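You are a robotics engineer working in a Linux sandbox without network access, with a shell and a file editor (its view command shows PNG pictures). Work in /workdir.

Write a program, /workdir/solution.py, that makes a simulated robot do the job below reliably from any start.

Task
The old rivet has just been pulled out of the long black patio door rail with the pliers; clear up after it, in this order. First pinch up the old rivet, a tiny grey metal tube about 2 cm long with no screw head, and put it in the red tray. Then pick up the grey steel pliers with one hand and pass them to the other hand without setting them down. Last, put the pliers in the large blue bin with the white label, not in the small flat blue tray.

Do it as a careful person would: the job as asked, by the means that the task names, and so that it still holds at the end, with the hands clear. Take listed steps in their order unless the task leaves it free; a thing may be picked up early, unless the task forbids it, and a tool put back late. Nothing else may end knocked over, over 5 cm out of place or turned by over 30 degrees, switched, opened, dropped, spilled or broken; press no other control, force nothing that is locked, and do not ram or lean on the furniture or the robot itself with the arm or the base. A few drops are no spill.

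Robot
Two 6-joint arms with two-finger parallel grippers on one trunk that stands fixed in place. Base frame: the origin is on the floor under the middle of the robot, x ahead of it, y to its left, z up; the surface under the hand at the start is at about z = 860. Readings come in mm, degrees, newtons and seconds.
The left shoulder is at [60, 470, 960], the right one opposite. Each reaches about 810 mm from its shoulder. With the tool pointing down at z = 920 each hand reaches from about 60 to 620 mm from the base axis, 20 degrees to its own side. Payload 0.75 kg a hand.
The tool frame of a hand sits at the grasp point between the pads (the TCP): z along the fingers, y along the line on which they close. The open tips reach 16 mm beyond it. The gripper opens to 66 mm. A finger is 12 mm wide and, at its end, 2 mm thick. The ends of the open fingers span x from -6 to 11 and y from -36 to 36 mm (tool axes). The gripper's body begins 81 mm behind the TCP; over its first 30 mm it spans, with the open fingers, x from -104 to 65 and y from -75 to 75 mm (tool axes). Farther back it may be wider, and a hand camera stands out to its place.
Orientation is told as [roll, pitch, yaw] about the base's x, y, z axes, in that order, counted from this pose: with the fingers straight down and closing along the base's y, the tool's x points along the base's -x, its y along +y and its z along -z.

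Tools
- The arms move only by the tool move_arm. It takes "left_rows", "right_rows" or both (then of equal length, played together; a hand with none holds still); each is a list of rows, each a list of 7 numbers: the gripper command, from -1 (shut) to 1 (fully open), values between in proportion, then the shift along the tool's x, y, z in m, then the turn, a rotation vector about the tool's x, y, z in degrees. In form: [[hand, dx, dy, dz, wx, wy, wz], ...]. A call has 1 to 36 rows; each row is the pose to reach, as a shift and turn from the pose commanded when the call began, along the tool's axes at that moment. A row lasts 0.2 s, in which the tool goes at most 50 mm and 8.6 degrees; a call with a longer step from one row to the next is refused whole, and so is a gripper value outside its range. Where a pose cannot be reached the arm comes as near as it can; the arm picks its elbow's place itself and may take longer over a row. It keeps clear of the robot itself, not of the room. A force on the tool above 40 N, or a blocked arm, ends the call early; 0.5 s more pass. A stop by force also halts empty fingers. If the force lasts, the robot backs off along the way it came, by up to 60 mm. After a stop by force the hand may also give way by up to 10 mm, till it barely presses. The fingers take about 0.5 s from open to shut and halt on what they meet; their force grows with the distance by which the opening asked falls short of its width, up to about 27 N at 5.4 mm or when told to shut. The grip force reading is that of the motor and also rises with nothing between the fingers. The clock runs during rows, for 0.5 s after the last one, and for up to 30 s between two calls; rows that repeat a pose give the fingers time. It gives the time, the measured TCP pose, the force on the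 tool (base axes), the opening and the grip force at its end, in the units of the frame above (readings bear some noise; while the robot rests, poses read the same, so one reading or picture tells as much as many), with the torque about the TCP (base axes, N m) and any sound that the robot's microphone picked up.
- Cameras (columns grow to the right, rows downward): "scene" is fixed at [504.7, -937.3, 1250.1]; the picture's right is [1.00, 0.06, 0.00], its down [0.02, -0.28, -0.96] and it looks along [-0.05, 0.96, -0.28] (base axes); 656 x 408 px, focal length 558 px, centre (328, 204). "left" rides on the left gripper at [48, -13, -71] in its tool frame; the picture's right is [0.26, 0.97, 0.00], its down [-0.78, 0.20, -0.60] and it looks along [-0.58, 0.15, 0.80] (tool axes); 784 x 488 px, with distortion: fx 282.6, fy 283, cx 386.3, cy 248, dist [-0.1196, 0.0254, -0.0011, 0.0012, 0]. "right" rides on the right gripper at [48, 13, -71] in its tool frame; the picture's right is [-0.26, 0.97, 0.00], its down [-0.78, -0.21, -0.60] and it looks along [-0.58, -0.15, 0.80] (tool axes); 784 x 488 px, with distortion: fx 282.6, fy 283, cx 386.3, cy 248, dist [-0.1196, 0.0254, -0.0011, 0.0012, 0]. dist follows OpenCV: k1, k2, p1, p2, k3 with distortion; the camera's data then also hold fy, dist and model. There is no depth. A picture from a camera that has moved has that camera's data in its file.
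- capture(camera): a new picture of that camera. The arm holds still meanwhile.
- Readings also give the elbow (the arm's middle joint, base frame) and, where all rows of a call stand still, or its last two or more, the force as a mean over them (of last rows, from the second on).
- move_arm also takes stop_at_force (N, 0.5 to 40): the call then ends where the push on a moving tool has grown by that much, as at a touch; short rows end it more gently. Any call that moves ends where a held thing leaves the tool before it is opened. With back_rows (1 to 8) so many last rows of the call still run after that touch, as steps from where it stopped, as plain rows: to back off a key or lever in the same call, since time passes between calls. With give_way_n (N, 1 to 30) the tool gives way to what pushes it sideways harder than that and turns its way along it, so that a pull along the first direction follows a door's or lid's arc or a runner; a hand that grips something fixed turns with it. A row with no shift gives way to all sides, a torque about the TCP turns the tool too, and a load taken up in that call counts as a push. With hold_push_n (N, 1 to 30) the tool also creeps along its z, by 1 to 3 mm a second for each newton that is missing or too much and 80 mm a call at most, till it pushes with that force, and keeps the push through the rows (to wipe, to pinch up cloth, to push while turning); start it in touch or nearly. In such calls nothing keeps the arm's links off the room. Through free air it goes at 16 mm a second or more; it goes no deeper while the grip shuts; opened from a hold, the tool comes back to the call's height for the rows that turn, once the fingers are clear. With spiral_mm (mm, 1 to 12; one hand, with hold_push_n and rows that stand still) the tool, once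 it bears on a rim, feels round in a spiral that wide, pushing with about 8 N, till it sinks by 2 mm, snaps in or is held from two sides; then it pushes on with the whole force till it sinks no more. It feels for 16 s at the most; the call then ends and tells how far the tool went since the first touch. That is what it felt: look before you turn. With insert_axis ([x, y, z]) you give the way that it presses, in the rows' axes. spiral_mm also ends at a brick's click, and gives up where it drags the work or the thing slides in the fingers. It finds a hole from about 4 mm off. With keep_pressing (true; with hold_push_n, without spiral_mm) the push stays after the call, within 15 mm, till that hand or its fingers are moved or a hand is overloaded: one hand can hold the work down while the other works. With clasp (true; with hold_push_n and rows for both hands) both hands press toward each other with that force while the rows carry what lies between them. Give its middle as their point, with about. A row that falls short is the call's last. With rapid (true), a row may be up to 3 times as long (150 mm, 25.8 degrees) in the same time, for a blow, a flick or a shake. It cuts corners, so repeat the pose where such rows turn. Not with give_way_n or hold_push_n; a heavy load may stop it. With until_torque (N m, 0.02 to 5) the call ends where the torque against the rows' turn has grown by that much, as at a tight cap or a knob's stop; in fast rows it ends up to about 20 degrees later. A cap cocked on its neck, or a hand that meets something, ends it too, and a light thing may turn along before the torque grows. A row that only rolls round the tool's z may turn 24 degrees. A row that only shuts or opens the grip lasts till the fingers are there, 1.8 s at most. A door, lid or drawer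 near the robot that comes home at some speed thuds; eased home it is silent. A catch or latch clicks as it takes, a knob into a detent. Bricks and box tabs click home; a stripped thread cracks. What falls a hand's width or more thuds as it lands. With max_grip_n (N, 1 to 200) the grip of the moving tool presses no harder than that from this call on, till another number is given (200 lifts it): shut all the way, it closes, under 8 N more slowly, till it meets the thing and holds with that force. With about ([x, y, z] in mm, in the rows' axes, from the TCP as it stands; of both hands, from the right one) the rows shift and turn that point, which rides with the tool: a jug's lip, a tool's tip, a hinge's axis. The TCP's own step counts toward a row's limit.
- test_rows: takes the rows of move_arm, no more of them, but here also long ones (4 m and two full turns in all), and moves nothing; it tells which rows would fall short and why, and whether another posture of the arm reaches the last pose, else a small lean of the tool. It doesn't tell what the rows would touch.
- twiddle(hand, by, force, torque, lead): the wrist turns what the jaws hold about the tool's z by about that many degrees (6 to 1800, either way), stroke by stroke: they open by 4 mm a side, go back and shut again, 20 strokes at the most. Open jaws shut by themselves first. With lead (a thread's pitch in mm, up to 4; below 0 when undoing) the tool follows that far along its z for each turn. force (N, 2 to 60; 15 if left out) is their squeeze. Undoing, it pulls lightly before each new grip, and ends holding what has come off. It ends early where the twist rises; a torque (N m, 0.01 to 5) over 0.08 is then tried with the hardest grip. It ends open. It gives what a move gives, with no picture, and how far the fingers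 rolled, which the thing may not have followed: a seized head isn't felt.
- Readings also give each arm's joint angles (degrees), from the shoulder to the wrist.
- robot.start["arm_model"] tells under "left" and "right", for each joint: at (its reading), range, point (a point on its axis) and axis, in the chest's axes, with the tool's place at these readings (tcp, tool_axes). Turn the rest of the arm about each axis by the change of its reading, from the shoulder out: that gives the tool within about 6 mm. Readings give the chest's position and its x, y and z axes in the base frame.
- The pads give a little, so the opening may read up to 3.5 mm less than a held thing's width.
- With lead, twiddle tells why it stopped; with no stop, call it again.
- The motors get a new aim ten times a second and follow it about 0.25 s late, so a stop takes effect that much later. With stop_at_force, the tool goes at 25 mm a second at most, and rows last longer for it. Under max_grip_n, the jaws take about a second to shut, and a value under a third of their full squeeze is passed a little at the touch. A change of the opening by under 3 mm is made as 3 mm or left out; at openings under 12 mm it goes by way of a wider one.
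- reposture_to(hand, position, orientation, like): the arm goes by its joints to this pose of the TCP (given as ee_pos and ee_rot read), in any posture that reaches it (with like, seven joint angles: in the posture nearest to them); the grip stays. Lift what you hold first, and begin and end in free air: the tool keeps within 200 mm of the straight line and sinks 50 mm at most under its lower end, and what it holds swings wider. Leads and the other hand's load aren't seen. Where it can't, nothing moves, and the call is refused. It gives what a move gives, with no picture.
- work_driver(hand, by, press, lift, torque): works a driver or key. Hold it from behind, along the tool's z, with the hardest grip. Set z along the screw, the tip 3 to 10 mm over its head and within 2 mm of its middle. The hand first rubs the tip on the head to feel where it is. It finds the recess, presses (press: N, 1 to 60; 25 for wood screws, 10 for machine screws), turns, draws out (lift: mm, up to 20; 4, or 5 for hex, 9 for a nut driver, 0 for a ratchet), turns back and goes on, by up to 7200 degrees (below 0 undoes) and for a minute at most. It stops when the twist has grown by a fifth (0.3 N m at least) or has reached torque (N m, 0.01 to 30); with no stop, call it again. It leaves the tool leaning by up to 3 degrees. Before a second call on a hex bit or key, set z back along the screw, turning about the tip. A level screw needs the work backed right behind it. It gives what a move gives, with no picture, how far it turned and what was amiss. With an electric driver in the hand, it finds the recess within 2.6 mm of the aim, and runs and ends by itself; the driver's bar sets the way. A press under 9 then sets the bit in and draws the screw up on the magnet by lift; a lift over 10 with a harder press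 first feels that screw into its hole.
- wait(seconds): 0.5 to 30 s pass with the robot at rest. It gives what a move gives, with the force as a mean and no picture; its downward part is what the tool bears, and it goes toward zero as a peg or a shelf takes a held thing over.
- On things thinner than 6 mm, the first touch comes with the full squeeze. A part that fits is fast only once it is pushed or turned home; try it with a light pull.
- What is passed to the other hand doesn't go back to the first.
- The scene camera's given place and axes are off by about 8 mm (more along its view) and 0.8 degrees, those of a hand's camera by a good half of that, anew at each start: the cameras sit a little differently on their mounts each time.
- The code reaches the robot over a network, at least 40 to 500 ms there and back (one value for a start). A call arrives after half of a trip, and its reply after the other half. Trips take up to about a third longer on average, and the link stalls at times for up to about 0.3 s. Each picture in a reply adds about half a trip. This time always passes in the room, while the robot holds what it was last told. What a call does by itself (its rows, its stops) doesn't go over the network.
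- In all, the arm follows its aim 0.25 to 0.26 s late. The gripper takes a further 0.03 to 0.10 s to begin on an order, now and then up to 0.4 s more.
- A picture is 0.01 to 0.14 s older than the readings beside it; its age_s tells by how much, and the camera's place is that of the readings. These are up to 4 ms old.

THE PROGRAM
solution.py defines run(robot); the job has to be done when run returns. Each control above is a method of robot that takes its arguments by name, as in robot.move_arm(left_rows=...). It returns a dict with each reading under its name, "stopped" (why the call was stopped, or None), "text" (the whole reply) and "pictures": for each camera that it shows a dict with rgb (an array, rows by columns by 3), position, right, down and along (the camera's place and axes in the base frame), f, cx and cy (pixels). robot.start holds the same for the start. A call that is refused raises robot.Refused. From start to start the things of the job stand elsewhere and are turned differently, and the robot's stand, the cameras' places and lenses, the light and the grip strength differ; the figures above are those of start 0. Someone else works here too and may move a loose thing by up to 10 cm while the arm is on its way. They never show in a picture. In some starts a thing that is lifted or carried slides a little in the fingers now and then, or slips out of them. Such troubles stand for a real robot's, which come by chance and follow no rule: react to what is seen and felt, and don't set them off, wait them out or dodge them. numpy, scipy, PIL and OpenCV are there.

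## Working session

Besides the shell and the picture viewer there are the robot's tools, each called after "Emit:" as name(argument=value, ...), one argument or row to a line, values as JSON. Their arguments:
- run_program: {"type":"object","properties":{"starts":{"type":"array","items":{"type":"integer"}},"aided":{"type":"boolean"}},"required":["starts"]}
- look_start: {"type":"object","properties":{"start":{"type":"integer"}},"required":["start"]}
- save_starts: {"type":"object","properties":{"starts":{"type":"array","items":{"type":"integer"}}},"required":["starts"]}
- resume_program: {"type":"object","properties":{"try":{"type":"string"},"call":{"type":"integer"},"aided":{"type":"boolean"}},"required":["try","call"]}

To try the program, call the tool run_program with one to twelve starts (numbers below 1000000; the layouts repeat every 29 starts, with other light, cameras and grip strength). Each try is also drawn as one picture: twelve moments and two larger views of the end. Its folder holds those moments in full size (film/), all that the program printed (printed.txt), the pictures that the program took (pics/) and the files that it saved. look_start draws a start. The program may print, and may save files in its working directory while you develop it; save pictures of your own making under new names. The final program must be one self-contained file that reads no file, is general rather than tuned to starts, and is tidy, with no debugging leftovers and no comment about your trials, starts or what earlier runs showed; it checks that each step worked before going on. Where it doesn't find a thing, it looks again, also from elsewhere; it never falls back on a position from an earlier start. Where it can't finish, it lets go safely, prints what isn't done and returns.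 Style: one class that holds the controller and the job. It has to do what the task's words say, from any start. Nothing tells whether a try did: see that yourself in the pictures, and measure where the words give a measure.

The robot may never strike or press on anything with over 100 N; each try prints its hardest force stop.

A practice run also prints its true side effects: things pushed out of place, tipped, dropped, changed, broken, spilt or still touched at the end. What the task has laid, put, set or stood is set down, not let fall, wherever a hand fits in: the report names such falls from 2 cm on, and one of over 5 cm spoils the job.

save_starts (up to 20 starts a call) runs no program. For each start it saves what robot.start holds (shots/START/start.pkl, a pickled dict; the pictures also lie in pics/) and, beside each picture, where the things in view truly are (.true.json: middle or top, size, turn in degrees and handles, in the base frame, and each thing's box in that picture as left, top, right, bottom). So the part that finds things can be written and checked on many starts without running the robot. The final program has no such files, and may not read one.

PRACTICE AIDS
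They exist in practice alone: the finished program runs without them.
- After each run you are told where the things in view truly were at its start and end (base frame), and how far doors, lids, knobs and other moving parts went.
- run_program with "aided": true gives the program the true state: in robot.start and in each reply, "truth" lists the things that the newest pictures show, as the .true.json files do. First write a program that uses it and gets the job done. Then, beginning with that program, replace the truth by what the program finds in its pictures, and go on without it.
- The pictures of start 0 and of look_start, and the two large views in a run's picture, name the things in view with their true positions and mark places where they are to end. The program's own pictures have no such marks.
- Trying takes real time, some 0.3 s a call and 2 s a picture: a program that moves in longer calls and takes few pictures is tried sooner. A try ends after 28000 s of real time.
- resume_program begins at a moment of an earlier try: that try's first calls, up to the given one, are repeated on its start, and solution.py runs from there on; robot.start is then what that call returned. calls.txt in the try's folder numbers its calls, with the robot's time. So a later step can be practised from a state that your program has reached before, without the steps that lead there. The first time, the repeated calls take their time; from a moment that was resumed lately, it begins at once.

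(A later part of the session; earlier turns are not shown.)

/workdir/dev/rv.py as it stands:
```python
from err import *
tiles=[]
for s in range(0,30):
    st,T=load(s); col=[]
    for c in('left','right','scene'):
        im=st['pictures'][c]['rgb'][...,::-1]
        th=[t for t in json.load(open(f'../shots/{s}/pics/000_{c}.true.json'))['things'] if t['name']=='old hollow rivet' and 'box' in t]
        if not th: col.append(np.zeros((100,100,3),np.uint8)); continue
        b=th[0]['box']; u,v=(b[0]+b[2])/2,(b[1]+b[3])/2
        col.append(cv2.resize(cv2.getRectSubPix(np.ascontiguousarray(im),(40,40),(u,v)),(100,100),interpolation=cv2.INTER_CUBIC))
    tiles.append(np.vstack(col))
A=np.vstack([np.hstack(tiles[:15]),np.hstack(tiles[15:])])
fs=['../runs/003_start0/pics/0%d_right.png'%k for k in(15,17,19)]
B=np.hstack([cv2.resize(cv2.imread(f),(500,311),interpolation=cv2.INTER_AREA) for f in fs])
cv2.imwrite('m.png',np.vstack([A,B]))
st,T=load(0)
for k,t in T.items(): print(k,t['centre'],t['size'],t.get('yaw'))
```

```bash
cd /workdir/src; cat plan.py dbg.py rv.py build.py fake.py
```

```text
from see import *
# Planning

WORK_AREA = shift(550, -50, BENCH_Z)
MAP_HALF, MAP_STEP = 500, 5.0
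SURVEY_SPOTS = [(400, -40), (400, 110), (420, -220), (600, 110), (760, -200), (620, -80), (630, -260)]
TRAVEL_HEIGHT = 110.0
RIVET_OPENING = 22.0
RIVET_WIDTHS, HANDLE_WIDTHS, BODY_WIDTHS = (1.5, 7.5), (3.0, 12.0), (20.0, 44.0)
EMPTY_WIDTH = 1.2
# The opening that fingers across both halves read, and the place along the pliers that goes with it.
BODY_TAPER = ((23, 26, 31, 34, 39), (-21, -26, -34, -39, -55))
# Kinds of grasp: places along the pliers with the best first, sides (0: across both halves), largest roll, opening.
PLIERS_GRASPS = {'handle': ((-76, -84, -92, -100), (-1, 1), 32, 24.0), 'balance': ((-36,), (0,), 8, 58.0),
                 'head': ((-10, 10), (0,), 8, 54.0), 'handle end': ((-115, -135), (-1, 1), 32, 24.0)}
TAKE_AT, TAKE_DEPTH = -31.0, 9.0
FLIP = spin(x=180)


def hand_points(width):
    """Points along the edges of the fingers, the gripper's body and its cameras, in the tool's frame."""
    lines = [[(x0, y0, 16.5), (x1, y1, -30), (x2, y2, -52), (x2, y2, -81)] for x0, y0, x1, y1, x2, y2 in
             ((7.7, 2.2, 17, 22.5, 27, 28), (-2.2, 2.2, -19, 22.5, -27, 28), (7.7, 0, 17, 5, 27, 7), (-2.2, 0, -19, 5, -27, 7))]
    finger = np.concatenate([np.vstack([line[0], along_edges(line, 12)[0]]) for line in lines])
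    blocks = [((-30, 30), (-75, 75), -81), ((-30, 30), (-75, 75), -130), ((35, 63), (-28, 28), -74), ((-104, 65), (-32, 32), -92),
              ((-104, 65), (-32, 32), -130)]
    body = [along_edges([(x[i], y[j], z) for i, j in ((0, 0), (0, 1), (1, 1), (1, 0), (0, 0))], 16)[0] for x, y, z in blocks]
    body += [[(x[i], y[j], z) for i, j in product((0, 1), repeat=2)] for x, y, z in blocks]
    return np.concatenate([finger_points(finger, -1, width), finger_points(finger, 1, width), *body])


def pliers_points(hinge=0):
    flat = np.concatenate(pliers_polygons(hinge))
    return np.pad(flat, ((0, 0), (0, 1)), constant_values=-PLIERS_THICKNESS / 2)


def box_gap(box, size, points, within=False):
    """How far points stay from a box's walls and rim, from outside or from within."""
    local = carry(inv(box), points)
    over = np.abs(local[..., :2]) - size[:2] / 2 + 7.5
    side = norm(np.maximum(over, 0), axis=-1) + np.minimum(over.max(-1), 0) - 7.5
    side, above = -side - BOX_WALL if within else side, local[..., 2] - size[2]
    return np.where((side > 0) & (above > 0), np.hypot(side, above), np.maximum(side, above))


def lack(value, wanted, scale):
    return (np.maximum(wanted - value, 0) / scale) ** 2


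def leaning(yaw, pitch, roll):
    """A tool whose fingertips stand at the origin; at a yaw of 0 its camera is on the side of -x."""
    return spin(z=yaw) @ spin(y=pitch) @ spin(x=roll) @ DOWN @ TIP_TO_TOOL


def fingertips(width):
    return np.array([(x, side * (width / 2 + 2.2), TIP[2]) for x in (-2.2, 7.7) for side in (-1, 1)])


def on_ground(tools, width):
    """Tools raised so that the lowest corner of their fingertips is at z = 0."""
    return shift(z=-carry(tools, fingertips(width))[..., 2].min(-1)) @ tools


def grip_line(x, side, hinge):
    """The frame of a handle's middle line at x (side 0: of the line between the halves), in the frame of the pliers."""
    marks, offsets = [-134, -114, -94, -74, -54], [22.5, 23.0, 21.8, 19.2, 15.4]
    slope = (np.interp(x + 4, marks, offsets) - np.interp(x - 4, marks, offsets)) / 8
    return spin(z=-side * hinge / 2) @ shift(x, side * np.interp(x, marks, offsets)) @ spin(z=side * np.degrees(slope))


def body_holds(yaw, pitch):
    """Poses of the pliers in the frame of a tool whose fingers lie across both halves."""
    return inv(shift(TAKE_AT) @ leaning(yaw, pitch, 0) @ shift(z=TAKE_DEPTH))


def diagonals():
    """The four ways in which the pliers fit on the bin's floor, in the bin's frame."""
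    return spin(z=np.array([53.0, 127.0, 233.0, 307.0])) @ shift(-PLIERS_MIDDLE + 8, 0, BOX_WALL + PLIERS_THICKNESS / 2)




import pickle,time,traceback,warnings
warnings.filterwarnings('ignore',message='Gimbal')
np.set_printoptions(precision=1,suppress=True,linewidth=220)
LOG=open('log.txt','w'); VIEWS=[]; CALL=[0]
def log(*a): print(f'[{CALL[0]}]',*[f'{x:.2f}' if isinstance(x,float) else x for x in a],file=LOG,flush=True)
class Spy:
    def __init__(s,r): s.r=r; s.start=r.start; s.Refused=r.Refused; s.truth=None; s.keep(r.start)
    def keep(s,rep):
        if rep.get('truth'): s.truth={**(s.truth or {}),**{t['name']:t for t in rep['truth']}}
    def __getattr__(s,n):
        def f(**k):
            rep=getattr(s.r,n)(**k); CALL[0]+=1; s.keep(rep)
            if n!='capture':
                h='left' if 'left_rows' in k or k.get('hand')=='left' else 'right'
                log('   ',n[:4],h[0],'t',rep.get('time_s'),rep.get(h+'_ee_pos'),rep.get(h+'_ee_rot'),'F',rep.get(h+'_contact_force'),'w',rep.get('left_grip_width'),rep.get('right_grip_width'),'g',rep.get(h+'_grip_force'),rep.get('stopped') or '',[l for l in rep.get('text','').split('\n') if any(w in l for w in('reach','ound','thud','clear','short','leaves','left the'))] or '')
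                if rep.get('stopped'): log('STOP',rep['stopped'],'|',' '.join(l for l in rep['text'].split('\n') if not l.startswith(('left_','right_','chest','time'))))
            return rep
        return f
_vo=Job.view_of
def view_of(self,hand,picture):
    v=_vo(self,hand,picture); VIEWS.append(dict(call=CALL[0],hand=hand.name,picture={k:x for k,x in picture.items() if k!='rgb'},camera=v.camera,tool=v.tool,mount=hand.mount,tilt=hand.tilt,width=self.width(hand),held=self.load_parts(hand),truth=self.robot.truth)); pickle.dump(VIEWS,open('views.pkl','wb')); return v
Job.view_of=view_of
_fo=Job.follow
def follow(self,hand,path,*a,**k):
    r=_fo(self,hand,path,*a,**k); log('      miss',carry(read_pose(self.state,hand.name),TIP)-carry(forward(hand.chain,path[-1]),TIP),'q',np.round(path[-1]).astype(int)); return r
Job.follow=follow
def brief(r):
    if r is None: return 'None'
    if isinstance(r,list): return '['+', '.join(map(brief,r))+']'
    if isinstance(r,np.ndarray) and r.shape==(4,4): return f'<{place_of(r)} {Rotation.from_matrix(r[:3,:3]).as_euler("xyz",degrees=True)}>'
    if isinstance(r,Rec): return r.name if hasattr(r,'chain') else 'view' if hasattr(r,'lens') else '{'+' '.join(f'{k}={brief(v)}' for k,v in vars(r).items())+'}'
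    if isinstance(r,float): return f'{r:.2f}'
    if isinstance(r,np.ndarray) and r.size>12: return 'array'
    return str(r)
def traced(name):
    f=globals()[name]
    def g(*a,**k):
        r=f(*a,**k); log('  ',name,*[x for x in a if isinstance(x,str)],brief(r)); return r
    globals()[name]=g
for n in('find_box','find_pliers','find_rivets','speck_in_tray'): traced(n)
def tracem(name):
    f=getattr(Job,name)
    def g(self,*a,**k):
        if name[:5] not in('rivet','plier','stowi','meeti','level','touch','seize','next_','takin'): log('>>',name,*[brief(x) for x in a if not callable(x)])
        r=f(self,*a,**k); log('<<',name,*([self.width(a[0])] if name in('seize','stowing') else []),*([brief(x) for x in r] if isinstance(r,tuple) else [brief(r)]),*([turn_of(pose(a[0].tilt))] if name=='level' else [])); return r
    setattr(Job,name,g)
for n in('rivet_grasp','rivet_drop','pliers_grasp','stowing','meeting','level','pinch_rivet','bring','seize','put_down','locate_box','locate_rivet','locate_pliers','grasp_pliers','draw_nearer','pass_pliers','stow_pliers','touch','persist','withdraw'):
    if hasattr(Job,n): tracem(n)
_print=print
def print(*a,**k):
    if 'file' not in k: log('PRINT',*a)
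    _print(*a,**k)
def run(robot):
    j=Job(Spy(robot))
    try: j.run()
    finally: log('mounts',j.left.mount_fit,place_of(j.left.mount),j.right.mount_fit,place_of(j.right.mount),'t',j.state['time_s'])
import pickle,glob,sys,time
from ctl import *
import see
np.set_printoptions(precision=1,suppress=True,linewidth=200)
def views(run):
    d='/workdir/runs/'+run; V=pickle.load(open(d+'/views.pkl','rb'))
    fs=[f for f in sorted(glob.glob(d+'/pics/*.png')) if 'scene' not in f]
    import json
    meta=[(f,np.array(json.load(open(f[:-4]+'.json'))['position'])) for f in fs]
    used=set()
    for v in V:
        c=[(norm(p-v['picture']['position']),f) for f,p in meta if f.endswith(v['hand']+'.png') and f not in used]
        c=[x for x in c if x[0]<0.3] or [min(c)]
        v['file']=c[0][1]; used.add(v['file']); v['name']=v['file'].split('/')[-1][:-4]
        v['picture']['rgb']=cv2.imread(v['file'])[...,::-1].copy()
    return V
def mk(v,**k): return make_view(v['picture'],v['tool'],v['mount'],v['width'],**k)
def dots(im,view,pts,col):
    px,sh=project(view,pts)
    for p,s in zip(px,sh):
        if np.isfinite(p).all() and np.abs(p).max()<2000: cv2.circle(im,tuple(np.round(p).astype(int)),1,col if s else (90,90,90),-1)
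def montage(ims,ncol,sc,out='m.png'):
    ims=[cv2.resize(i,None,fx=sc,fy=sc,interpolation=cv2.INTER_AREA) for i in ims]
    while len(ims)%ncol: ims.append(np.zeros_like(ims[0]))
    cv2.imwrite(out,np.vstack([np.hstack(ims[i:i+ncol]) for i in range(0,len(ims),ncol)]))
def label(im,t): cv2.putText(im,t,(5,24),0,0.8,(0,255,255),2,cv2.LINE_AA); return im
import sys,re
out=[]
for f in sys.argv[1:]:
    out+= [l for l in open('/workdir/src/'+f) if not re.match(r'from (geo|see|ctl|plan) import',l)]
open('/workdir/solution.py','w').writelines(out)
# offline planning check on the saved starts
import sys,pickle,runpy,os,time,numpy as np
from off import load,tpl
from ctl import *
np.set_printoptions(precision=0,suppress=True,linewidth=220)
for s in map(int,sys.argv[1:]):
    st,T=load(s)
    class R: start=st; Refused=RuntimeError
    j=Job(R())
    for k,n in(('tray','red scrap tray'),('bin','blue roller bin')): j.places[k]=shift(*T[n]['centre'][:2],860)@spin(z=T[n]['yaw'])
    h,g,_=j.next_grasp(Rec(pose=tpl(T),hinge=11)); h.load=Rec(kind='pliers',pose=g.held)
    t=j.taking(j.other(h)); f=j.meeting(h,t.held); P=f@g.held; tk=P@FLIP@inv(t.held); z=g.tool[:3,2]
    print(s,h.name[0],'final' if g.final else 'DRAG',g.x,g.side,'p/r',np.degrees(np.arcsin(z[:2])),'c%.1f'%g.cost,'| fall %.0f c%.1f lean %.0f'%(t.fall,t.cost,np.degrees(np.arcsin(t.held[2,0]))),'| meet',place_of(P),'tilt %.0f'%np.degrees(np.arccos(-P[2,0])),j.joints_for(h,f),j.joints_for(j.other(h),tk),'room %.0f %.0f'%(j.room(h,f),j.room(j.other(h),tk)))
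```

```bash
cd /workdir/src; sed -n 1,330p ctl.py
```

```text
from plan import *
class Job:
    """Controls the two arms and does the job.

    A move that is stopped, ends far from its goal or loses a load raises InterruptedError, which ends the present step.
    The next step begins from what the hands hold and the cameras show.
    """

    def __init__(self, robot):
        self.robot, self.state = robot, robot.start
        self.hands = self.left, self.right = self.new_hand('left'), self.new_hand('right')
        self.places, self.tried = {}, []
        self.clutter = np.zeros((2 * int(MAP_HALF // MAP_STEP) + 1,) * 2, bool)
        self.carried, self.fumbled, self.receiver, self.failed_passes = set(), set(), None, 0

    # Controller

    def new_hand(self, name):
        start = self.robot.start
        tool, chain = read_pose(start, name), chain_of(start, name)
        nominal = inv(tool) @ camera_of(start['pictures'][name])
        return Rec(name=name, chain=chain, side=np.sign(chain.shoulder[1]), aim=tool, opening=FULL_OPENING, load=None, exit=None,
                   nominal=nominal, mount=nominal, mount_fit=0.0, tilt=np.eye(3),
                   home=shift(270, 0.75 * chain.shoulder[1], BENCH_Z + 260) @ DOWN,
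                   sag=np.array([0, -1.2, -0.25, 0, -0.1, 0]), friction=np.array([0.19, 0.85, 0.32, 0.23, 0.22, 0.2]))

    def other(self, hand):
        return self.left if hand is self.right else self.right

    def holder(self):
        return next((hand for hand in self.hands if hand.load), None)

    def tool(self, hand):
        """The tool's pose as read, with the tilt that the pictures have shown."""
        return turned(hand.tilt, read_pose(self.state, hand.name))

    def tip(self, hand):
        return carry(self.tool(hand), TIP)

    def joints(self, hand):
        return inverse(hand.chain, read_pose(self.state, hand.name))[0]

    def joints_for(self, hand, tools):
        return inverse(hand.chain, within_reach(hand.chain, turned(hand.tilt.T, tools)))[0]

    def room(self, hand, tools):
        return inverse(hand.chain, turned(hand.tilt.T, tools))[1]

    def width(self, hand):
        return self.state[hand.name + '_grip_width']

    def load_parts(self, hand):
        return [carry(hand.load.pose, part) for part in PLIERS_BLOCKS] if hand.load and hand.load.kind == 'pliers' else []

    def send(self, hand, aims, **options):
        """Play tool poses as rows."""
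        for first in range(0, len(aims), 36):
            part = np.array(aims[first:first + 36])
            steps = inv(hand.aim) @ part
            grip = np.full(len(part), 2 * hand.opening / FULL_OPENING - 1)
            rows = np.column_stack([grip, place_of(steps) / 1000, turn_of(steps)])
            self.state = self.robot.move_arm(**{hand.name + '_rows': rows.tolist()}, **options)
            hand.aim = read_pose(self.state, hand.name) if self.state['stopped'] else part[-1]
            self.check_loads()
            if self.state['stopped']:
                raise InterruptedError(self.state['stopped'])

    def check_loads(self):
        for hand in self.hands:
            if hand.load and self.width(hand) < EMPTY_WIDTH:
                kind, hand.load = hand.load.kind, None
                self.places[kind] = pose(place=self.tip(hand))
                self.fumbled.add(kind)
                raise InterruptedError(f'the {kind} slipped out of the {hand.name} hand')

    def follow(self, hand, path, pace=1.0, free=True):
        """Take the joints along a path, leading each by the sag and friction that it has shown so far.

        A free move ends with the lead for friction taken back, so that the arm doesn't creep on.
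        """
        if (np.abs(np.clip(path[-1], *hand.chain.limits.T) - path[-1]) > 6).any():
            raise InterruptedError(f'a pose is out of reach for the {hand.name} arm')
        path, leads, way = np.clip(path, *(hand.chain.limits + [2, -2]).T), [], np.zeros(6)
        for step in np.diff(path, axis=0):
            way = np.clip(way + step / 0.12, -1, 1)
            leads.append(hand.sag + hand.friction * way)
        course = np.vstack([inverse(hand.chain, hand.aim)[0], path[1:] + leads])
        poses = forward(hand.chain, course)
        steps = inv(poses[:-1]) @ poses[1:]
        effort = np.max([norm(place_of(steps), axis=1) / 30, norm(turn_of(steps), axis=1) / 5.5,
                         np.abs(np.diff(course, axis=0)).max(1) / 6], 0)
        effort = np.r_[0, np.cumsum(effort + 1e-6)] / pace
        count = int(effort[-1]) + 3
        speed = np.minimum(np.minimum(np.arange(count), np.arange(count)[::-1]) + 1, 3)
        marks = np.cumsum(speed) / speed.sum() * effort[-1]
        rows = np.column_stack([np.interp(marks, effort, column) for column in course.T])
        ending = [rows[-1], rows[-1], path[-1] + hand.sag] if free else [rows[-1]]
        self.send(hand, forward(hand.chain, np.vstack([rows, *ending])))
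        if norm(place_of(forward(hand.chain, path[-1])) - place_of(self.tool(hand))) > 45:
            raise InterruptedError(f'the {hand.name} arm fell short')
        if free:
            miss = np.clip(path[-1] - self.joints(hand), -1.5, 1.5)
            hand.sag += 0.4 * miss
            hand.friction = np.clip(hand.friction + 0.25 * miss * way, 0.05, 1.6)

    def slide(self, hand, goal, pace=0.6, free=True):
        """Move the tool on a straight line."""
        here = self.tool(hand)
        part, step = np.linspace(0, 1, 25)[:, None], inv(here) @ goal
        path = self.joints_for(hand, here @ shift(*(part * place_of(step)).T) @ spin(*(part * turn_of(step)).T))
        self.follow(hand, path, pace, free)

    def settle(self, hand, goal, within=3.0):
        """Slide to a pose and correct until the fingertips are read there."""
        for _ in range(4):
            self.slide(hand, goal)
            if norm(self.tip(hand) - carry(goal, TIP)) < within:
                break

    def rise(self, hand):
        """Leave a tight place by its exit, and take the fingertips up to the height for travel."""
        if hand.exit is not None:
            goal, hand.exit = hand.exit, None
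            self.slide(hand, goal)
        missing, tool = BENCH_Z + TRAVEL_HEIGHT - self.tip(hand)[2], self.tool(hand)
        if missing > 15:
            way = UP if hand.load else unit(UP - tool[:3, 2])
            self.slide(hand, pose(place=way * missing / way[2]) @ tool, 0.5 if hand.load else 0.8)

    def travel(self, hand, goal, opening=FULL_OPENING):
        """Go to a pose by the joints, in an arc that keeps the hand and its load above the things on the bench."""
        self.rise(hand)
        hand.opening = 0 if hand.load else opening
        points = np.vstack([hand_points(FULL_OPENING), *self.load_parts(hand)])
        path = np.linspace(self.joints(hand), self.joints_for(hand, goal), 40)
        arc = np.sin(np.linspace(0, np.pi, 40))[:, None] * [0, -2, 0, 0, 0, 0]
        for _ in range(15):
            lowest = carry(forward(hand.chain, path), points)[..., 2].min(1)
            if lowest.min() > min(lowest[0], lowest[-1], BENCH_Z + TRAVEL_HEIGHT) - 3:
                break
            path = path + arc
        self.follow(hand, path, 0.6 if hand.load else 1.0)

    def park(self, hand):
        if norm(place_of(self.tool(hand)) - place_of(hand.home)) > 40:
            self.travel(hand, hand.home)

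    def set_out(self, hand, goal, opening=FULL_OPENING):
        """Travel with the other arm out of the way."""
        self.park(self.other(hand))
        self.travel(hand, goal, opening)

    def touch(self, hand, goal):
        """Bring the fingertips down at a pose, then lower the arm from its shoulder until they bear lightly on what is there."""
        self.slide(hand, goal @ shift(z=-2), 0.35, free=False)
        step = np.degrees(3.5 / norm(self.tip(hand) - hand.chain.shoulder)) * np.eye(6)[1]
        stalls = 0
        for _ in range(8):
            before = self.tip(hand)[2]
            self.send(hand, [forward(hand.chain, inverse(hand.chain, hand.aim)[0] + step)] * 2)
            stalls = stalls + 1 if before - self.tip(hand)[2] < 1.2 else 0
            if stalls > 1 or stalls and self.state[hand.name + '_contact_force'][2] > 10:
                break

    def grip(self, hand, opening, **options):
        hand.opening = float(np.clip(opening, 0, FULL_OPENING))
        for _ in range(3):
            with suppress(InterruptedError):
                return self.send(hand, [hand.aim] * 4, **options)

    def seize(self, hand, kind, widths, held, passed=False):
        """Shut the fingers on a thing at a pose in the tool's frame. They open again unless it has the right width.

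        Fingers that close on a slant stop half way, so that the arm can follow the lower one down.
        """
        opening, half_way = hand.opening, max(widths[1], 13)
        if 0.1 < abs(self.tool(hand)[2, 1]) and not passed:
            self.grip(hand, half_way)
        self.grip(hand, 0)
        if widths[0] < self.width(hand) < widths[1]:
            hand.load = Rec(kind=kind, pose=held, passed=passed)
            self.carried.add(kind)
        else:
            self.grip(hand, opening)
        return hand.load is not None

    def let_go(self, hand, by=14):
        if hand.load:
            self.places[hand.load.kind] = self.tool(hand) @ hand.load.pose @ shift(PLIERS_MIDDLE * (hand.load.kind == 'pliers'))
        hand.load = None
        self.grip(hand, self.width(hand) + by, max_grip_n=200)

    # Looking

    def view_of(self, hand, picture):
        if hand.mount_fit < 0.85 and self.width(hand) > FULL_OPENING - 1:
            mount, fit = calibrate_mount(picture, hand.nominal, self.width(hand))
            if fit > hand.mount_fit:
                hand.mount, hand.mount_fit = mount, fit
        tool = turned(hand.tilt, camera_of(picture) @ inv(hand.nominal))
        return make_view(picture, tool, hand.mount, self.width(hand), self.load_parts(hand))

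    def look(self, hand):
        return self.view_of(hand, self.robot.capture(camera=hand.name)['pictures'][hand.name])

    def level(self, hand, view, frame):
        """Learn the hand's true tilt from a thing that lies flat; returns that thing's corrected frame."""
        turn = spin(*np.degrees(np.cross(frame[:3, 2], UP)))[:3, :3]
        hand.tilt = turn @ hand.tilt
        correction = turned(turn, view.tool) @ inv(view.tool)
        view.tool, view.camera = correction @ view.tool, correction @ view.camera
        return correction @ frame

    def see_boxes(self, hand, view):
        """Update the places of the tray and the bin; returns the kinds that the view shows."""
        view.boxes = []
        for kind in sorted(BOXES, key=lambda kind: -getattr(view, kind).sum()):
            box = find_box(view, kind, WORK_AREA, 400, (4, 0.7 if view.boxes else 2.5))
            if box and tilt_of(box.pose) < 9:
                self.places[kind] = box.pose if view.boxes else self.level(hand, view, box.pose)
                view.boxes.append(kind)
        return view.boxes

    def see_clutter(self, view):
        (low, low_seen), (high, high_seen) = (flatten(view, view.clutter, WORK_AREA @ shift(z=z), MAP_HALF, MAP_STEP) for z in (10, 35))
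        solid = cv2.morphologyEx(((low > 0.5) & (high > 0.5)).astype(np.uint8), cv2.MORPH_OPEN, np.ones((3, 3))) > 0
        self.clutter = np.where(low_seen & high_seen, solid, self.clutter)

    def gaze(self, hand, target, distance, aside):
        """Look at a place on the bench from above, past the fingertips. A hand that holds the pliers leaves it to the other."""
        hand = self.other(hand) if self.load_parts(hand) else hand
        eye, way = place_of(hand.mount), place_of(target) - hand.chain.shoulder
        trial = grid(yaw=np.degrees(np.arctan2(way[1], way[0])) + aside * hand.side + np.array([-30, 0, 30]), pitch=range(-50, 21, 5))
        tools = (shift(target[0, 3], target[1, 3], BENCH_Z) @ spin(z=trial.yaw) @ spin(y=trial.pitch) @ DOWN
                 @ shift(*-(eye + distance * unit(TIP + [20, 0, 0] - eye))))
        cost = lack(self.room(hand, tools), 12, 10) + ((trial.pitch - 5) / 20) ** 2 + ((trial.yaw - trial.yaw.mean()) / 30) ** 2
        cost += lack(tools[:, 2, 3], BENCH_Z + TRAVEL_HEIGHT + 15, 5)
        self.set_out(hand, tools[cost.argmin()])
        view = self.look(hand)
        self.see_boxes(hand, view)
        self.see_clutter(view)
        return view

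    def outlooks(self, kind, hand=None, distance=250):
        """Views from ever more places: of the place where a thing was last seen, then of the whole work area."""
        spots = [shift(x, y, BENCH_Z) for x, y in SURVEY_SPOTS[::1 if kind in ('rivet', 'tray') else -1]]
        hint = self.places.get(kind)
        if hint is not None:
            for aside in (0, 70):
                yield self.gaze(hand or self.nearer_hand(hint), hint, distance, aside), hint
            spots.sort(key=lambda spot: apart(spot, hint))
        for aside, spot in product((0, -45), spots):
            yield self.gaze(self.nearer_hand(spot), spot, distance, aside), spot

    def nearer_hand(self, frame):
        return self.left if frame[1, 3] > 60 else self.right

    def locate_box(self, kind, hand=None):
        if not any(kind in view.boxes for view, _ in self.outlooks(kind, hand, 290)):
            raise LookupError(f'the {kind} was not found')

    def inside(self, kind, frame):
        return kind in self.places and (np.abs(place_of(inv(self.places[kind]) @ frame)[:2]) < BOXES[kind][:2] / 2).all()

    def box_around(self, frame):
        return next((kind for kind in BOXES if self.inside(kind, frame)), None)

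    def first_look(self):
        for hand in self.hands:
            view = self.view_of(hand, self.robot.start['pictures'][hand.name])
            self.see_boxes(hand, view)
            self.see_clutter(view)
            pliers = find_pliers(view, [WORK_AREA @ shift(z=4)], 350, hinges=(9,))
            if pliers:
                self.places['pliers'] = pliers.pose @ shift(PLIERS_MIDDLE)
            rivet = self.rivet_near(view, levelled(self.tool(hand)), 300)
            if rivet is not None:
                self.places['rivet'] = rivet

    # Choosing poses

    def crowding(self, points, within=None):
        """A cost for sets of points that come near the tray, the bin or other things on the bench."""
        cost = sum(lack(box_gap(self.places[kind], size, points, kind == within).min(-1), 11, 2.5)
                   for kind, size in BOXES.items() if kind in self.places)
        free = np.minimum(cv2.distanceTransform((~self.clutter).astype(np.uint8), cv2.DIST_L2, 3), 50) * MAP_STEP
        side = sample(free, (points - place_of(WORK_AREA))[..., :2] / MAP_STEP + len(free) // 2)
        return cost + (0 if within else lack(np.maximum(side, points[..., 2] - BENCH_Z - 50).min(-1), 20, 8))

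    def choose(self, hand, tools, cost, opening, within=None):
        """The index and the cost of the best of some tool poses for a hand. Poses that were tried before count for less."""
        room = self.room(hand, tools)
        cost = cost + lack(room, 6, 8) + lack(room, 0, 0.7)
        for tool in self.tried:
            cost += 2.5 * np.exp(-(apart(tools, tool) / 30) ** 2 - (norm(turn_of(inv(tool) @ tools), axis=1) / 25) ** 2)
        short = np.argsort(cost)[:1500]
        points = hand_points(opening)
        placed = carry(tools[short], points)
        cost = cost[short] + self.crowding(placed, within) + lack(placed[:, points[:, 2] < -70, 2].min(1), BENCH_Z + 35, 5)
        return short[cost.argmin()], cost.min()

    def rivet_grasp(self, hand, rivet):
        """The tool's pose for pinching the rivet, in the frame of the ground under it."""
        trial = grid(yaw=[turn + skew for turn in (0, 180) for skew in (-24, -12, 0, 12, 24)], pitch=range(-40, 41, 5), roll=range(-32, 33, 4))
        grasps = on_ground(leaning(trial.yaw, trial.pitch, trial.roll), RIVET_OPENING)
        twist = self.joints_for(hand, rivet @ grasps)[:, 5]
        cost = (trial.roll / 12) ** 2 + (trial.pitch / 25) ** 2 + (np.sin(np.radians(trial.yaw)) / 0.2) ** 2 + (twist / 200) ** 2
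        best, cost = self.choose(hand, rivet @ grasps, cost, RIVET_OPENING, self.box_around(rivet))
        return Rec(tool=grasps[best], cost=cost)

    def rivet_drop(self, hand):
        """The tool's pose for leaving the rivet on the tray's floor."""
        tray = self.places['tray']
        way = place_of(tray) - hand.chain.shoulder
        trial = grid(back=(0, 15, 30), yaw=(-30, 0, 30), pitch=range(-45, 1, 3), lift=(0, 6, 12))
        tools = (pose(place=place_of(tray)) @ spin(z=np.degrees(np.arctan2(way[1], way[0])))
                 @ shift(-trial.back, 0, BOX_WALL + 2 + trial.lift) @ on_ground(leaning(trial.yaw, trial.pitch, 0), 6))
        cost = (trial.back / 20) ** 2 + (trial.yaw / 40) ** 2 + (trial.pitch / 30) ** 2 + (trial.lift / 7) ** 2
        best, cost = self.choose(hand, tools, cost, 16, 'tray')
        return Rec(tool=tools[best], cost=cost)

    def pliers_grasp(self, hand, pliers, wanted):
        """The best grasp of the lying pliers; those not of the wanted kind only serve to draw them nearer."""
        options = []
        for kind, (xs, sides, rolls, opening) in PLIERS_GRASPS.items():
            trial = grid(x=xs, side=sides, yaw=(0, 180), pitch=range(-40, 41, 5), roll=range(-rolls, rolls + 1, 4))
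            lines = grip_line(trial.x, trial.side, pliers.hinge)
            grasps = shift(z=-PLIERS_THICKNESS / 2) @ on_ground(leaning(trial.yaw, trial.pitch, trial.roll), opening)
            tools = pliers.pose @ lines @ grasps
            cost = ((trial.roll / (0.4 * rolls)) ** 2 + (trial.pitch / 25) ** 2 + ((trial.x - xs[0]) / 25) ** 2 + trial.yaw / 300
```

```bash
cd /workdir/src; sed -n 331,640p ctl.py
```

```text
                    + (self.joints_for(hand, tools)[:, 5] / 250) ** 2 + 6 * (kind != wanted))
            if kind == wanted == 'balance':
                stowing = np.array([self.stowing(hand, held[None]).cost for held in inv(lines @ grasps)[trial.roll == 0]])
                cost += np.repeat(stowing - stowing.min(), len(cost) // len(stowing)) / 10
            best, cost = self.choose(hand, tools, cost, opening, self.box_around(pliers.pose @ shift(PLIERS_BALANCE)))
            square = lines[best] @ shift(z=-PLIERS_THICKNESS / 2) @ on_ground(leaning(trial.yaw[best], trial.pitch[best], 0), opening)
            options.append(Rec(final=kind == wanted, x=trial.x[best], side=trial.side[best], tool=grasps[best], held=inv(square),
                               opening=opening, cost=cost))
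        return min(options, key=lambda option: option.cost)

    def stowing(self, hand, holds):
        """The best of the given holds of the pliers, and the tool's pose for laying them on the bin's floor."""
        trial = grid(hold=range(len(holds)), way=range(4), slope=(-5, 0, 5, 10), roll=range(-15, 16, 5), lift=(0, 4, 8, 12, 16, 20, 25, 30, 36))
        hold = trial.hold.astype(int)
        lying = diagonals()[trial.way.astype(int)] @ shift(PLIERS_BALANCE) @ spin(y=-trial.slope) @ spin(x=trial.roll) @ shift(-PLIERS_BALANCE)
        tools = lying @ inv(holds)[hold]
        lowest = np.minimum(carry(lying, pliers_points())[..., 2].min(1), carry(tools, fingertips(44))[..., 2].min(1))
        raised = shift(z=BOX_WALL + 1 + trial.lift - lowest)
        tools = self.places['bin'] @ raised @ tools
        fall = (raised @ lying @ shift(PLIERS_BALANCE))[:, 2, 3] - BOX_WALL - PLIERS_THICKNESS / 2
        cost = ((fall / 7) ** 2 + lack(-fall, -38, 1) + ((180 - tilt_of(tools)) / 30) ** 2 + (trial.slope / 12) ** 2
                + (self.joints_for(hand, tools)[:, 5] / 150) ** 2)
        best, cost = self.choose(hand, tools, cost, 44, 'bin')
        return Rec(held=holds[hold[best]], tool=tools[best], fall=fall[best], cost=cost)

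    def taking(self, hand):
        return self.stowing(hand, body_holds(180, -np.arange(0, 37, 4.0)))

    def meeting(self, giver, taken):
        """The giver's pose for the pass. The pliers hang head down between the hands, so that they can't topple in the pinch."""
        taker = self.other(giver)
        side = taker.side
        trial = grid(x=(400, 440, 480), y=(-90, -30, 30), z=(180, 220, 260), yaw=range(-30, 31, 15), tip=range(-20, 31, 10), turn=(-20, 0, 20))
        frames = (shift(trial.x, side * trial.y, BENCH_Z + trial.z) @ spin(z=trial.yaw) @ spin(x=side * trial.tip) @ spin(y=trial.turn)
                  @ pose(np.column_stack([-UP, [-side, 0, 0], [0, side, 0]])) @ shift(-PLIERS_BALANCE))
        giving, taking = frames @ FLIP @ inv(giver.load.pose), frames @ inv(taken)
        cost = (trial.yaw / 40) ** 2 + (trial.turn / 20) ** 2 + ((trial.tip - 5) / 15) ** 2 + trial.z / 100 + ((trial.y + 30) / 100) ** 2
        cost += np.minimum(self.crowding(vector(trial.x, side * trial.y, BENCH_Z)[:, None] + rectangle((90, 90))[0] @ np.eye(2, 3)), 1)
        for hand, tools in ((giver, giving), (taker, taking), (taker, taking @ shift(z=-120))):
            joints = self.joints_for(hand, tools)
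            lowest = carry(tools, np.vstack([hand_points(FULL_OPENING), [0, 0, -hand.chain.hand - 30]]))[..., 2].min(1)
            cost += lack(self.room(hand, tools), 30, 8) + lack(joints[:, 4], 30, 8) + (joints[:, 3] / 150) ** 2 + (joints[:, 5] / 200) ** 2
            cost += lack(lowest, BENCH_Z + 110, 10)
        return giving[cost.argmin()]

    # Carrying and setting down

    def bring(self, hand, kind, plan, heights):
        """Lower the load into a box in stages, looking at the box from each."""
        for attempt in range(3):
            if attempt:
                self.locate_box(kind, hand)
            self.set_out(hand, shift(z=heights[0]) @ plan(hand).tool)
            for height in heights[:-1] + heights[-1:] * 4:
                before = self.places[kind]
                if height < heights[0]:
                    self.settle(hand, shift(z=height) @ plan(hand).tool, 5)
                seen = kind in self.see_boxes(hand, self.look(hand))
                if height == heights[-1] and apart(self.places[kind], before) < 8:
                    break
            if seen:
                break
        goal = plan(hand).tool
        self.settle(hand, shift(z=heights[-1] - 12) @ goal)
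        self.slide(hand, goal, 0.35)

    def put_down(self, hand):
        """Lay what a hand holds on a free place of the bench."""
        trial = grid(x=range(440, 641, 40), y=range(-320, 321, 40), yaw=range(0, 360, 30))
        lying = shift(trial.x, trial.y, BENCH_Z + PLIERS_THICKNESS / 2) @ spin(z=trial.yaw) @ shift(-PLIERS_MIDDLE)
        tools = lying @ inv(hand.load.pose)
        cost = self.crowding(carry(lying, pliers_points(12))) + apart(tools, self.tool(hand)) / 200
        best, _ = self.choose(hand, tools, cost + (self.joints_for(hand, tools)[:, 5] / 150) ** 2, 44)
        self.set_out(hand, shift(z=TRAVEL_HEIGHT) @ tools[best])
        self.touch(hand, shift(z=8) @ tools[best])
        self.let_go(hand)

    # The rivet

    def rivet_near(self, view, spot, radius):
        """The ground under the likeliest rivet that a view shows near a spot, or None.

        Screws in the flat blue tray don't count, nor does a mark that could not be pinched up in many tries.
        """
        ground = levelled(spot, BENCH_Z + (BOX_WALL if self.box_around(spot) else 0))
        for rivet in find_rivets(view, ground, radius):
            beside = project(view, carry(rivet.pose, vector(0, [-8, 8], 0)))[0]
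            tries = sum(apart(tool, rivet.pose) < 25 for tool in self.tried)
            if tries < 5 and (sample(view.bin, beside).mean() < 0.5 or self.inside('bin', rivet.pose)):
                return rivet.pose @ shift(z=-RIVET_SIZE[1] / 2)
        return None

    def locate_rivet(self):
        """Where the rivet lies. Once it has been carried, the tray is searched first."""
        for view, spot in self.outlooks('rivet'):
            if 'rivet' in self.carried and 'tray' in view.boxes and speck_in_tray(view, self.places['tray']):
                return self.places['tray']
            rivet = self.rivet_near(view, spot, 190)
            if rivet is not None:
                return rivet
        raise LookupError('the rivet was not found')

    def pinch_rivet(self, hand, rivet):
        """Go down on the rivet and pinch it. Looks on the way correct the aim, or end the try if it has been moved."""
        grasp = self.rivet_grasp(hand, rivet)
        self.tried.append(rivet @ grasp.tool)
        self.set_out(hand, rivet @ grasp.tool @ shift(z=-TRAVEL_HEIGHT), RIVET_OPENING)
        for height, tolerance in ((55, 35), (18, 10)):
            self.settle(hand, rivet @ grasp.tool @ shift(z=-height))
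            seen = self.rivet_near(self.look(hand), rivet, 45)
            if seen is None:
                return
            self.places['rivet'] = seen = seen if seen[:3, 0] @ rivet[:3, 0] > 0 else seen @ spin(z=180)
            if apart(seen, rivet) > tolerance or abs(turn_of(inv(rivet) @ seen)[2]) > 25:
                return
            rivet = seen
        self.touch(hand, rivet @ grasp.tool)
        self.seize(hand, 'rivet', RIVET_WIDTHS, inv(grasp.tool))

    def clear_rivet(self):
        """Take the next step with the rivet. True once it is seen in the tray."""
        hand = self.holder()
        if hand:
            self.bring(hand, 'tray', self.rivet_drop, (130, 60))
            self.let_go(hand, 12)
            return False
        self.places['rivet'] = rivet = self.locate_rivet()
        if self.inside('tray', rivet):
            return True
        for kind in BOXES:
            if kind not in self.places:
                self.locate_box(kind)
        self.pinch_rivet(min(self.hands, key=lambda hand: self.rivet_grasp(hand, rivet).cost + self.rivet_drop(hand).cost), rivet)
        return False

    # The pliers

    def pliers_near(self, view, spot):
        """The pliers as a view shows them: on the bin's floor, on the bench, or propped up on something."""
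        if 'bin' in view.boxes:
            floor = self.places['bin'] @ shift(-PLIERS_MIDDLE, 0, BOX_WALL + PLIERS_THICKNESS / 2)
            pliers = find_pliers(peer_into(view, self.places['bin'], BOXES['bin']), [floor], 40, doubt=(3, 2))
            if pliers:
                return pliers
        flat = levelled(spot, BENCH_Z + PLIERS_THICKNESS / 2) @ shift(-PLIERS_MIDDLE)
        pliers = find_pliers(view, [flat], 200, doubt=(4, 1.5 if view.boxes else 2.5))
        if 'pliers' not in self.carried or (pliers and pliers.fit > 0.8):
            return pliers
        propped = find_pliers(view, [shift(z=z) @ flat for z in (12, 30)], 200, doubt=(15, 15))
        return max(filter(None, (pliers, propped)), key=lambda found: found.fit, default=None)

    def locate_pliers(self):
        for view, spot in self.outlooks('pliers'):
            pliers = self.pliers_near(view, spot)
            if pliers:
                self.places['pliers'] = pliers.pose @ shift(PLIERS_MIDDLE)
                return pliers
        raise LookupError('the pliers were not found')

    def next_grasp(self, pliers):
        """The hand that is to pick the pliers up, its grasp, and whether that hand has already been passed them."""
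        if self.receiver:
            grasp = self.pliers_grasp(self.receiver, pliers, 'balance')
            if grasp.cost < 40:
                return self.receiver, grasp, True
        options = [(hand, self.pliers_grasp(hand, pliers, 'handle'), False) for hand in self.hands]
        return min(options, key=lambda option: option[1].cost + self.taking(self.other(option[0])).cost)

    def grasp_pliers(self, pliers):
        """Go down on the pliers and grip them. Looks on the way correct the aim, or end the try if they have been moved."""
        def goal(back=0):
            return pliers.pose @ grip_line(grasp.x, grasp.side, pliers.hinge) @ grasp.tool @ shift(z=-back)

        hand, grasp, passed = self.next_grasp(pliers)
        self.tried.append(goal())
        self.set_out(hand, goal(TRAVEL_HEIGHT + 20))
        for back, opening, tolerance, doubt in ((75, FULL_OPENING, 35, (4, 2)), (24, grasp.opening, 10, (1.5, 0.7))):
            hand.opening = opening
            self.settle(hand, goal(back))
            pliers = find_pliers(self.look(hand), [pliers.pose], tolerance, 15, (pliers.hinge,), doubt)
            if pliers is None:
                return
            self.places['pliers'] = pliers.pose @ shift(PLIERS_MIDDLE)
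        self.touch(hand, goal())
        if self.seize(hand, 'pliers', HANDLE_WIDTHS if grasp.side else BODY_WIDTHS, grasp.held):
            hand.load.passed, hand.load.side = passed, grasp.side
            if not grasp.final:
                self.draw_nearer(hand, pliers.pose)

    def draw_nearer(self, hand, pliers):
        """Slide the gripped pliers over free bench toward the hand's shoulder, and let go."""
        way = hand.chain.shoulder - place_of(pliers)
        trial = grid(length=range(30, 131, 20), angle=np.arctan2(way[1], way[0]) + np.radians(range(-75, 76, 15)))
        moves = vector(trial.length * np.cos(trial.angle), trial.length * np.sin(trial.angle), 0)
        swept = np.concatenate([carry(pliers, pliers_points(10)) + part * moves[:, None] for part in (0.5, 1)], 1)
        beyond = norm((place_of(pliers @ shift(-75)) + moves - hand.chain.shoulder)[:, :2], axis=1) - 620
        tools = pose(place=moves + [0, 0, 2]) @ self.tool(hand)
        cost = self.crowding(swept) + self.crowding(carry(tools, hand_points(50))) + (np.maximum(beyond, 0) / 25) ** 2 + trial.length / 100
        try:
            self.slide(hand, tools[cost.argmin()], 0.35)
            self.slide(hand, shift(z=-2) @ tools[cost.argmin()], 0.35, free=False)
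        finally:
            self.let_go(hand)

    def pass_pliers(self, giver):
        """Hand the pliers over. The giver opens only once the other hand has them.

        If they can't be seen or gripped, they are laid down for a new start; only after that is the way in tried unseen.
        """
        def goal(back=0):
            return pliers.pose @ spin(z=giver.load.side * pliers.hinge / 2) @ inv(taken) @ shift(z=-back)

        taker = self.other(giver)
        taken = self.taking(taker).held
        self.set_out(giver, self.meeting(giver, taken))
        pinch = self.tool(giver) @ shift(*TIP)
        guesses = [pinch @ spin(y=droop) @ TIP_TO_TOOL @ giver.load.pose @ FLIP for droop in (0, -14, 14, -28, 28, -42, 42)]
        for attempt, aside in enumerate((0, 25, -25)):
            pliers = Rec(pose=guesses[0], hinge=3.0)
            self.travel(taker, goal(115) @ shift(y=aside))
            seen = find_pliers(self.look(taker), guesses, 45, 20, (0, 11), (10, 10))
            if seen is None and (attempt < 2 or not self.failed_passes):
                continue
            pliers = seen or pliers
            self.settle(taker, goal(100), 10)
            taker.exit = self.tool(taker)
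            for back, radius, doubt in ((65, 25, (6, 8)), (30, 14, (4, 4))):
                self.settle(taker, goal(back))
                pliers = find_pliers(self.look(taker), [pliers.pose], radius, 15, (0, 11), doubt) or pliers
            self.settle(taker, goal())
            if self.seize(taker, 'pliers', BODY_WIDTHS, taken, passed=True):
                giver.exit, taker.exit = self.tool(giver) @ shift(z=-100), None
                return self.let_go(giver, 16)
        self.failed_passes += 1
        self.put_down(giver)

    def stow_pliers(self, hand):
        """Lay the pliers along the bin's diagonal."""
        self.rise(self.other(hand))
        self.receiver = hand
        along = np.interp(self.width(hand), *BODY_TAPER) - place_of(inv(hand.load.pose) @ shift(*TIP) @ shift(z=-TAKE_DEPTH))[0]
        hand.load.pose = hand.load.pose @ shift(-along)
        self.bring(hand, 'bin', lambda hand: self.stowing(hand, hand.load.pose[None]), (150, 110, 80))
        hand.exit = shift(z=TRAVEL_HEIGHT) @ self.tool(hand)
        self.grip(hand, 0, max_grip_n=3)
        self.let_go(hand)

    def clear_pliers(self):
        """Take the next step with the pliers. True once they have been passed and are seen in the bin."""
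        hand = self.holder()
        if hand:
            (self.stow_pliers if hand.load.passed else self.pass_pliers)(hand)
            return False
        pliers = self.locate_pliers()
        if self.receiver and all(self.inside('bin', pliers.pose @ shift(x)) for x in (20, -135)):
            return True
        self.grasp_pliers(pliers)
        return False

    # The whole job

    def survey(self):
        """Have the hand that will hold the pliers last look at the bin."""
        self.locate_box('bin', self.other(self.nearer_hand(self.places.get('pliers', WORK_AREA))))
        return True

    def withdraw(self):
        for hand in self.hands:
            if hand.load:
                self.put_down(hand)
        for hand in sorted(self.hands, key=lambda hand: hand.exit is None):
            self.park(hand)
        return True

    def persist(self, step, tries):
        """Repeat a step until it reports success. False if it never does."""
        for _ in range(tries):
            try:
                if step():
                    return True
            except InterruptedError as stop:
                print(f'Trying again: {stop}.')
            except (LookupError, self.robot.Refused) as trouble:
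                print(f'Giving up: {trouble}.')
                break
        return False

    def run(self):
        self.first_look()
        rivet_done = self.persist(self.clear_rivet, 16)
        pliers_done = rivet_done and self.persist(self.survey, 3) and self.persist(self.clear_pliers, 30)
        if pliers_done and 'pliers' in self.fumbled:
            rivet_done = self.persist(self.clear_rivet, 8)
        clear = self.persist(self.withdraw, 4)
        for done, step in ((rivet_done, 'put the rivet in the red tray'), (self.receiver, 'pass the pliers to the other hand'),
                           (pliers_done, 'put the pliers in the blue bin'), (clear, 'take the hands clear')):
            print('Done:' if done else 'Not done:', step)


def run(robot):
    Job(robot).run()
```

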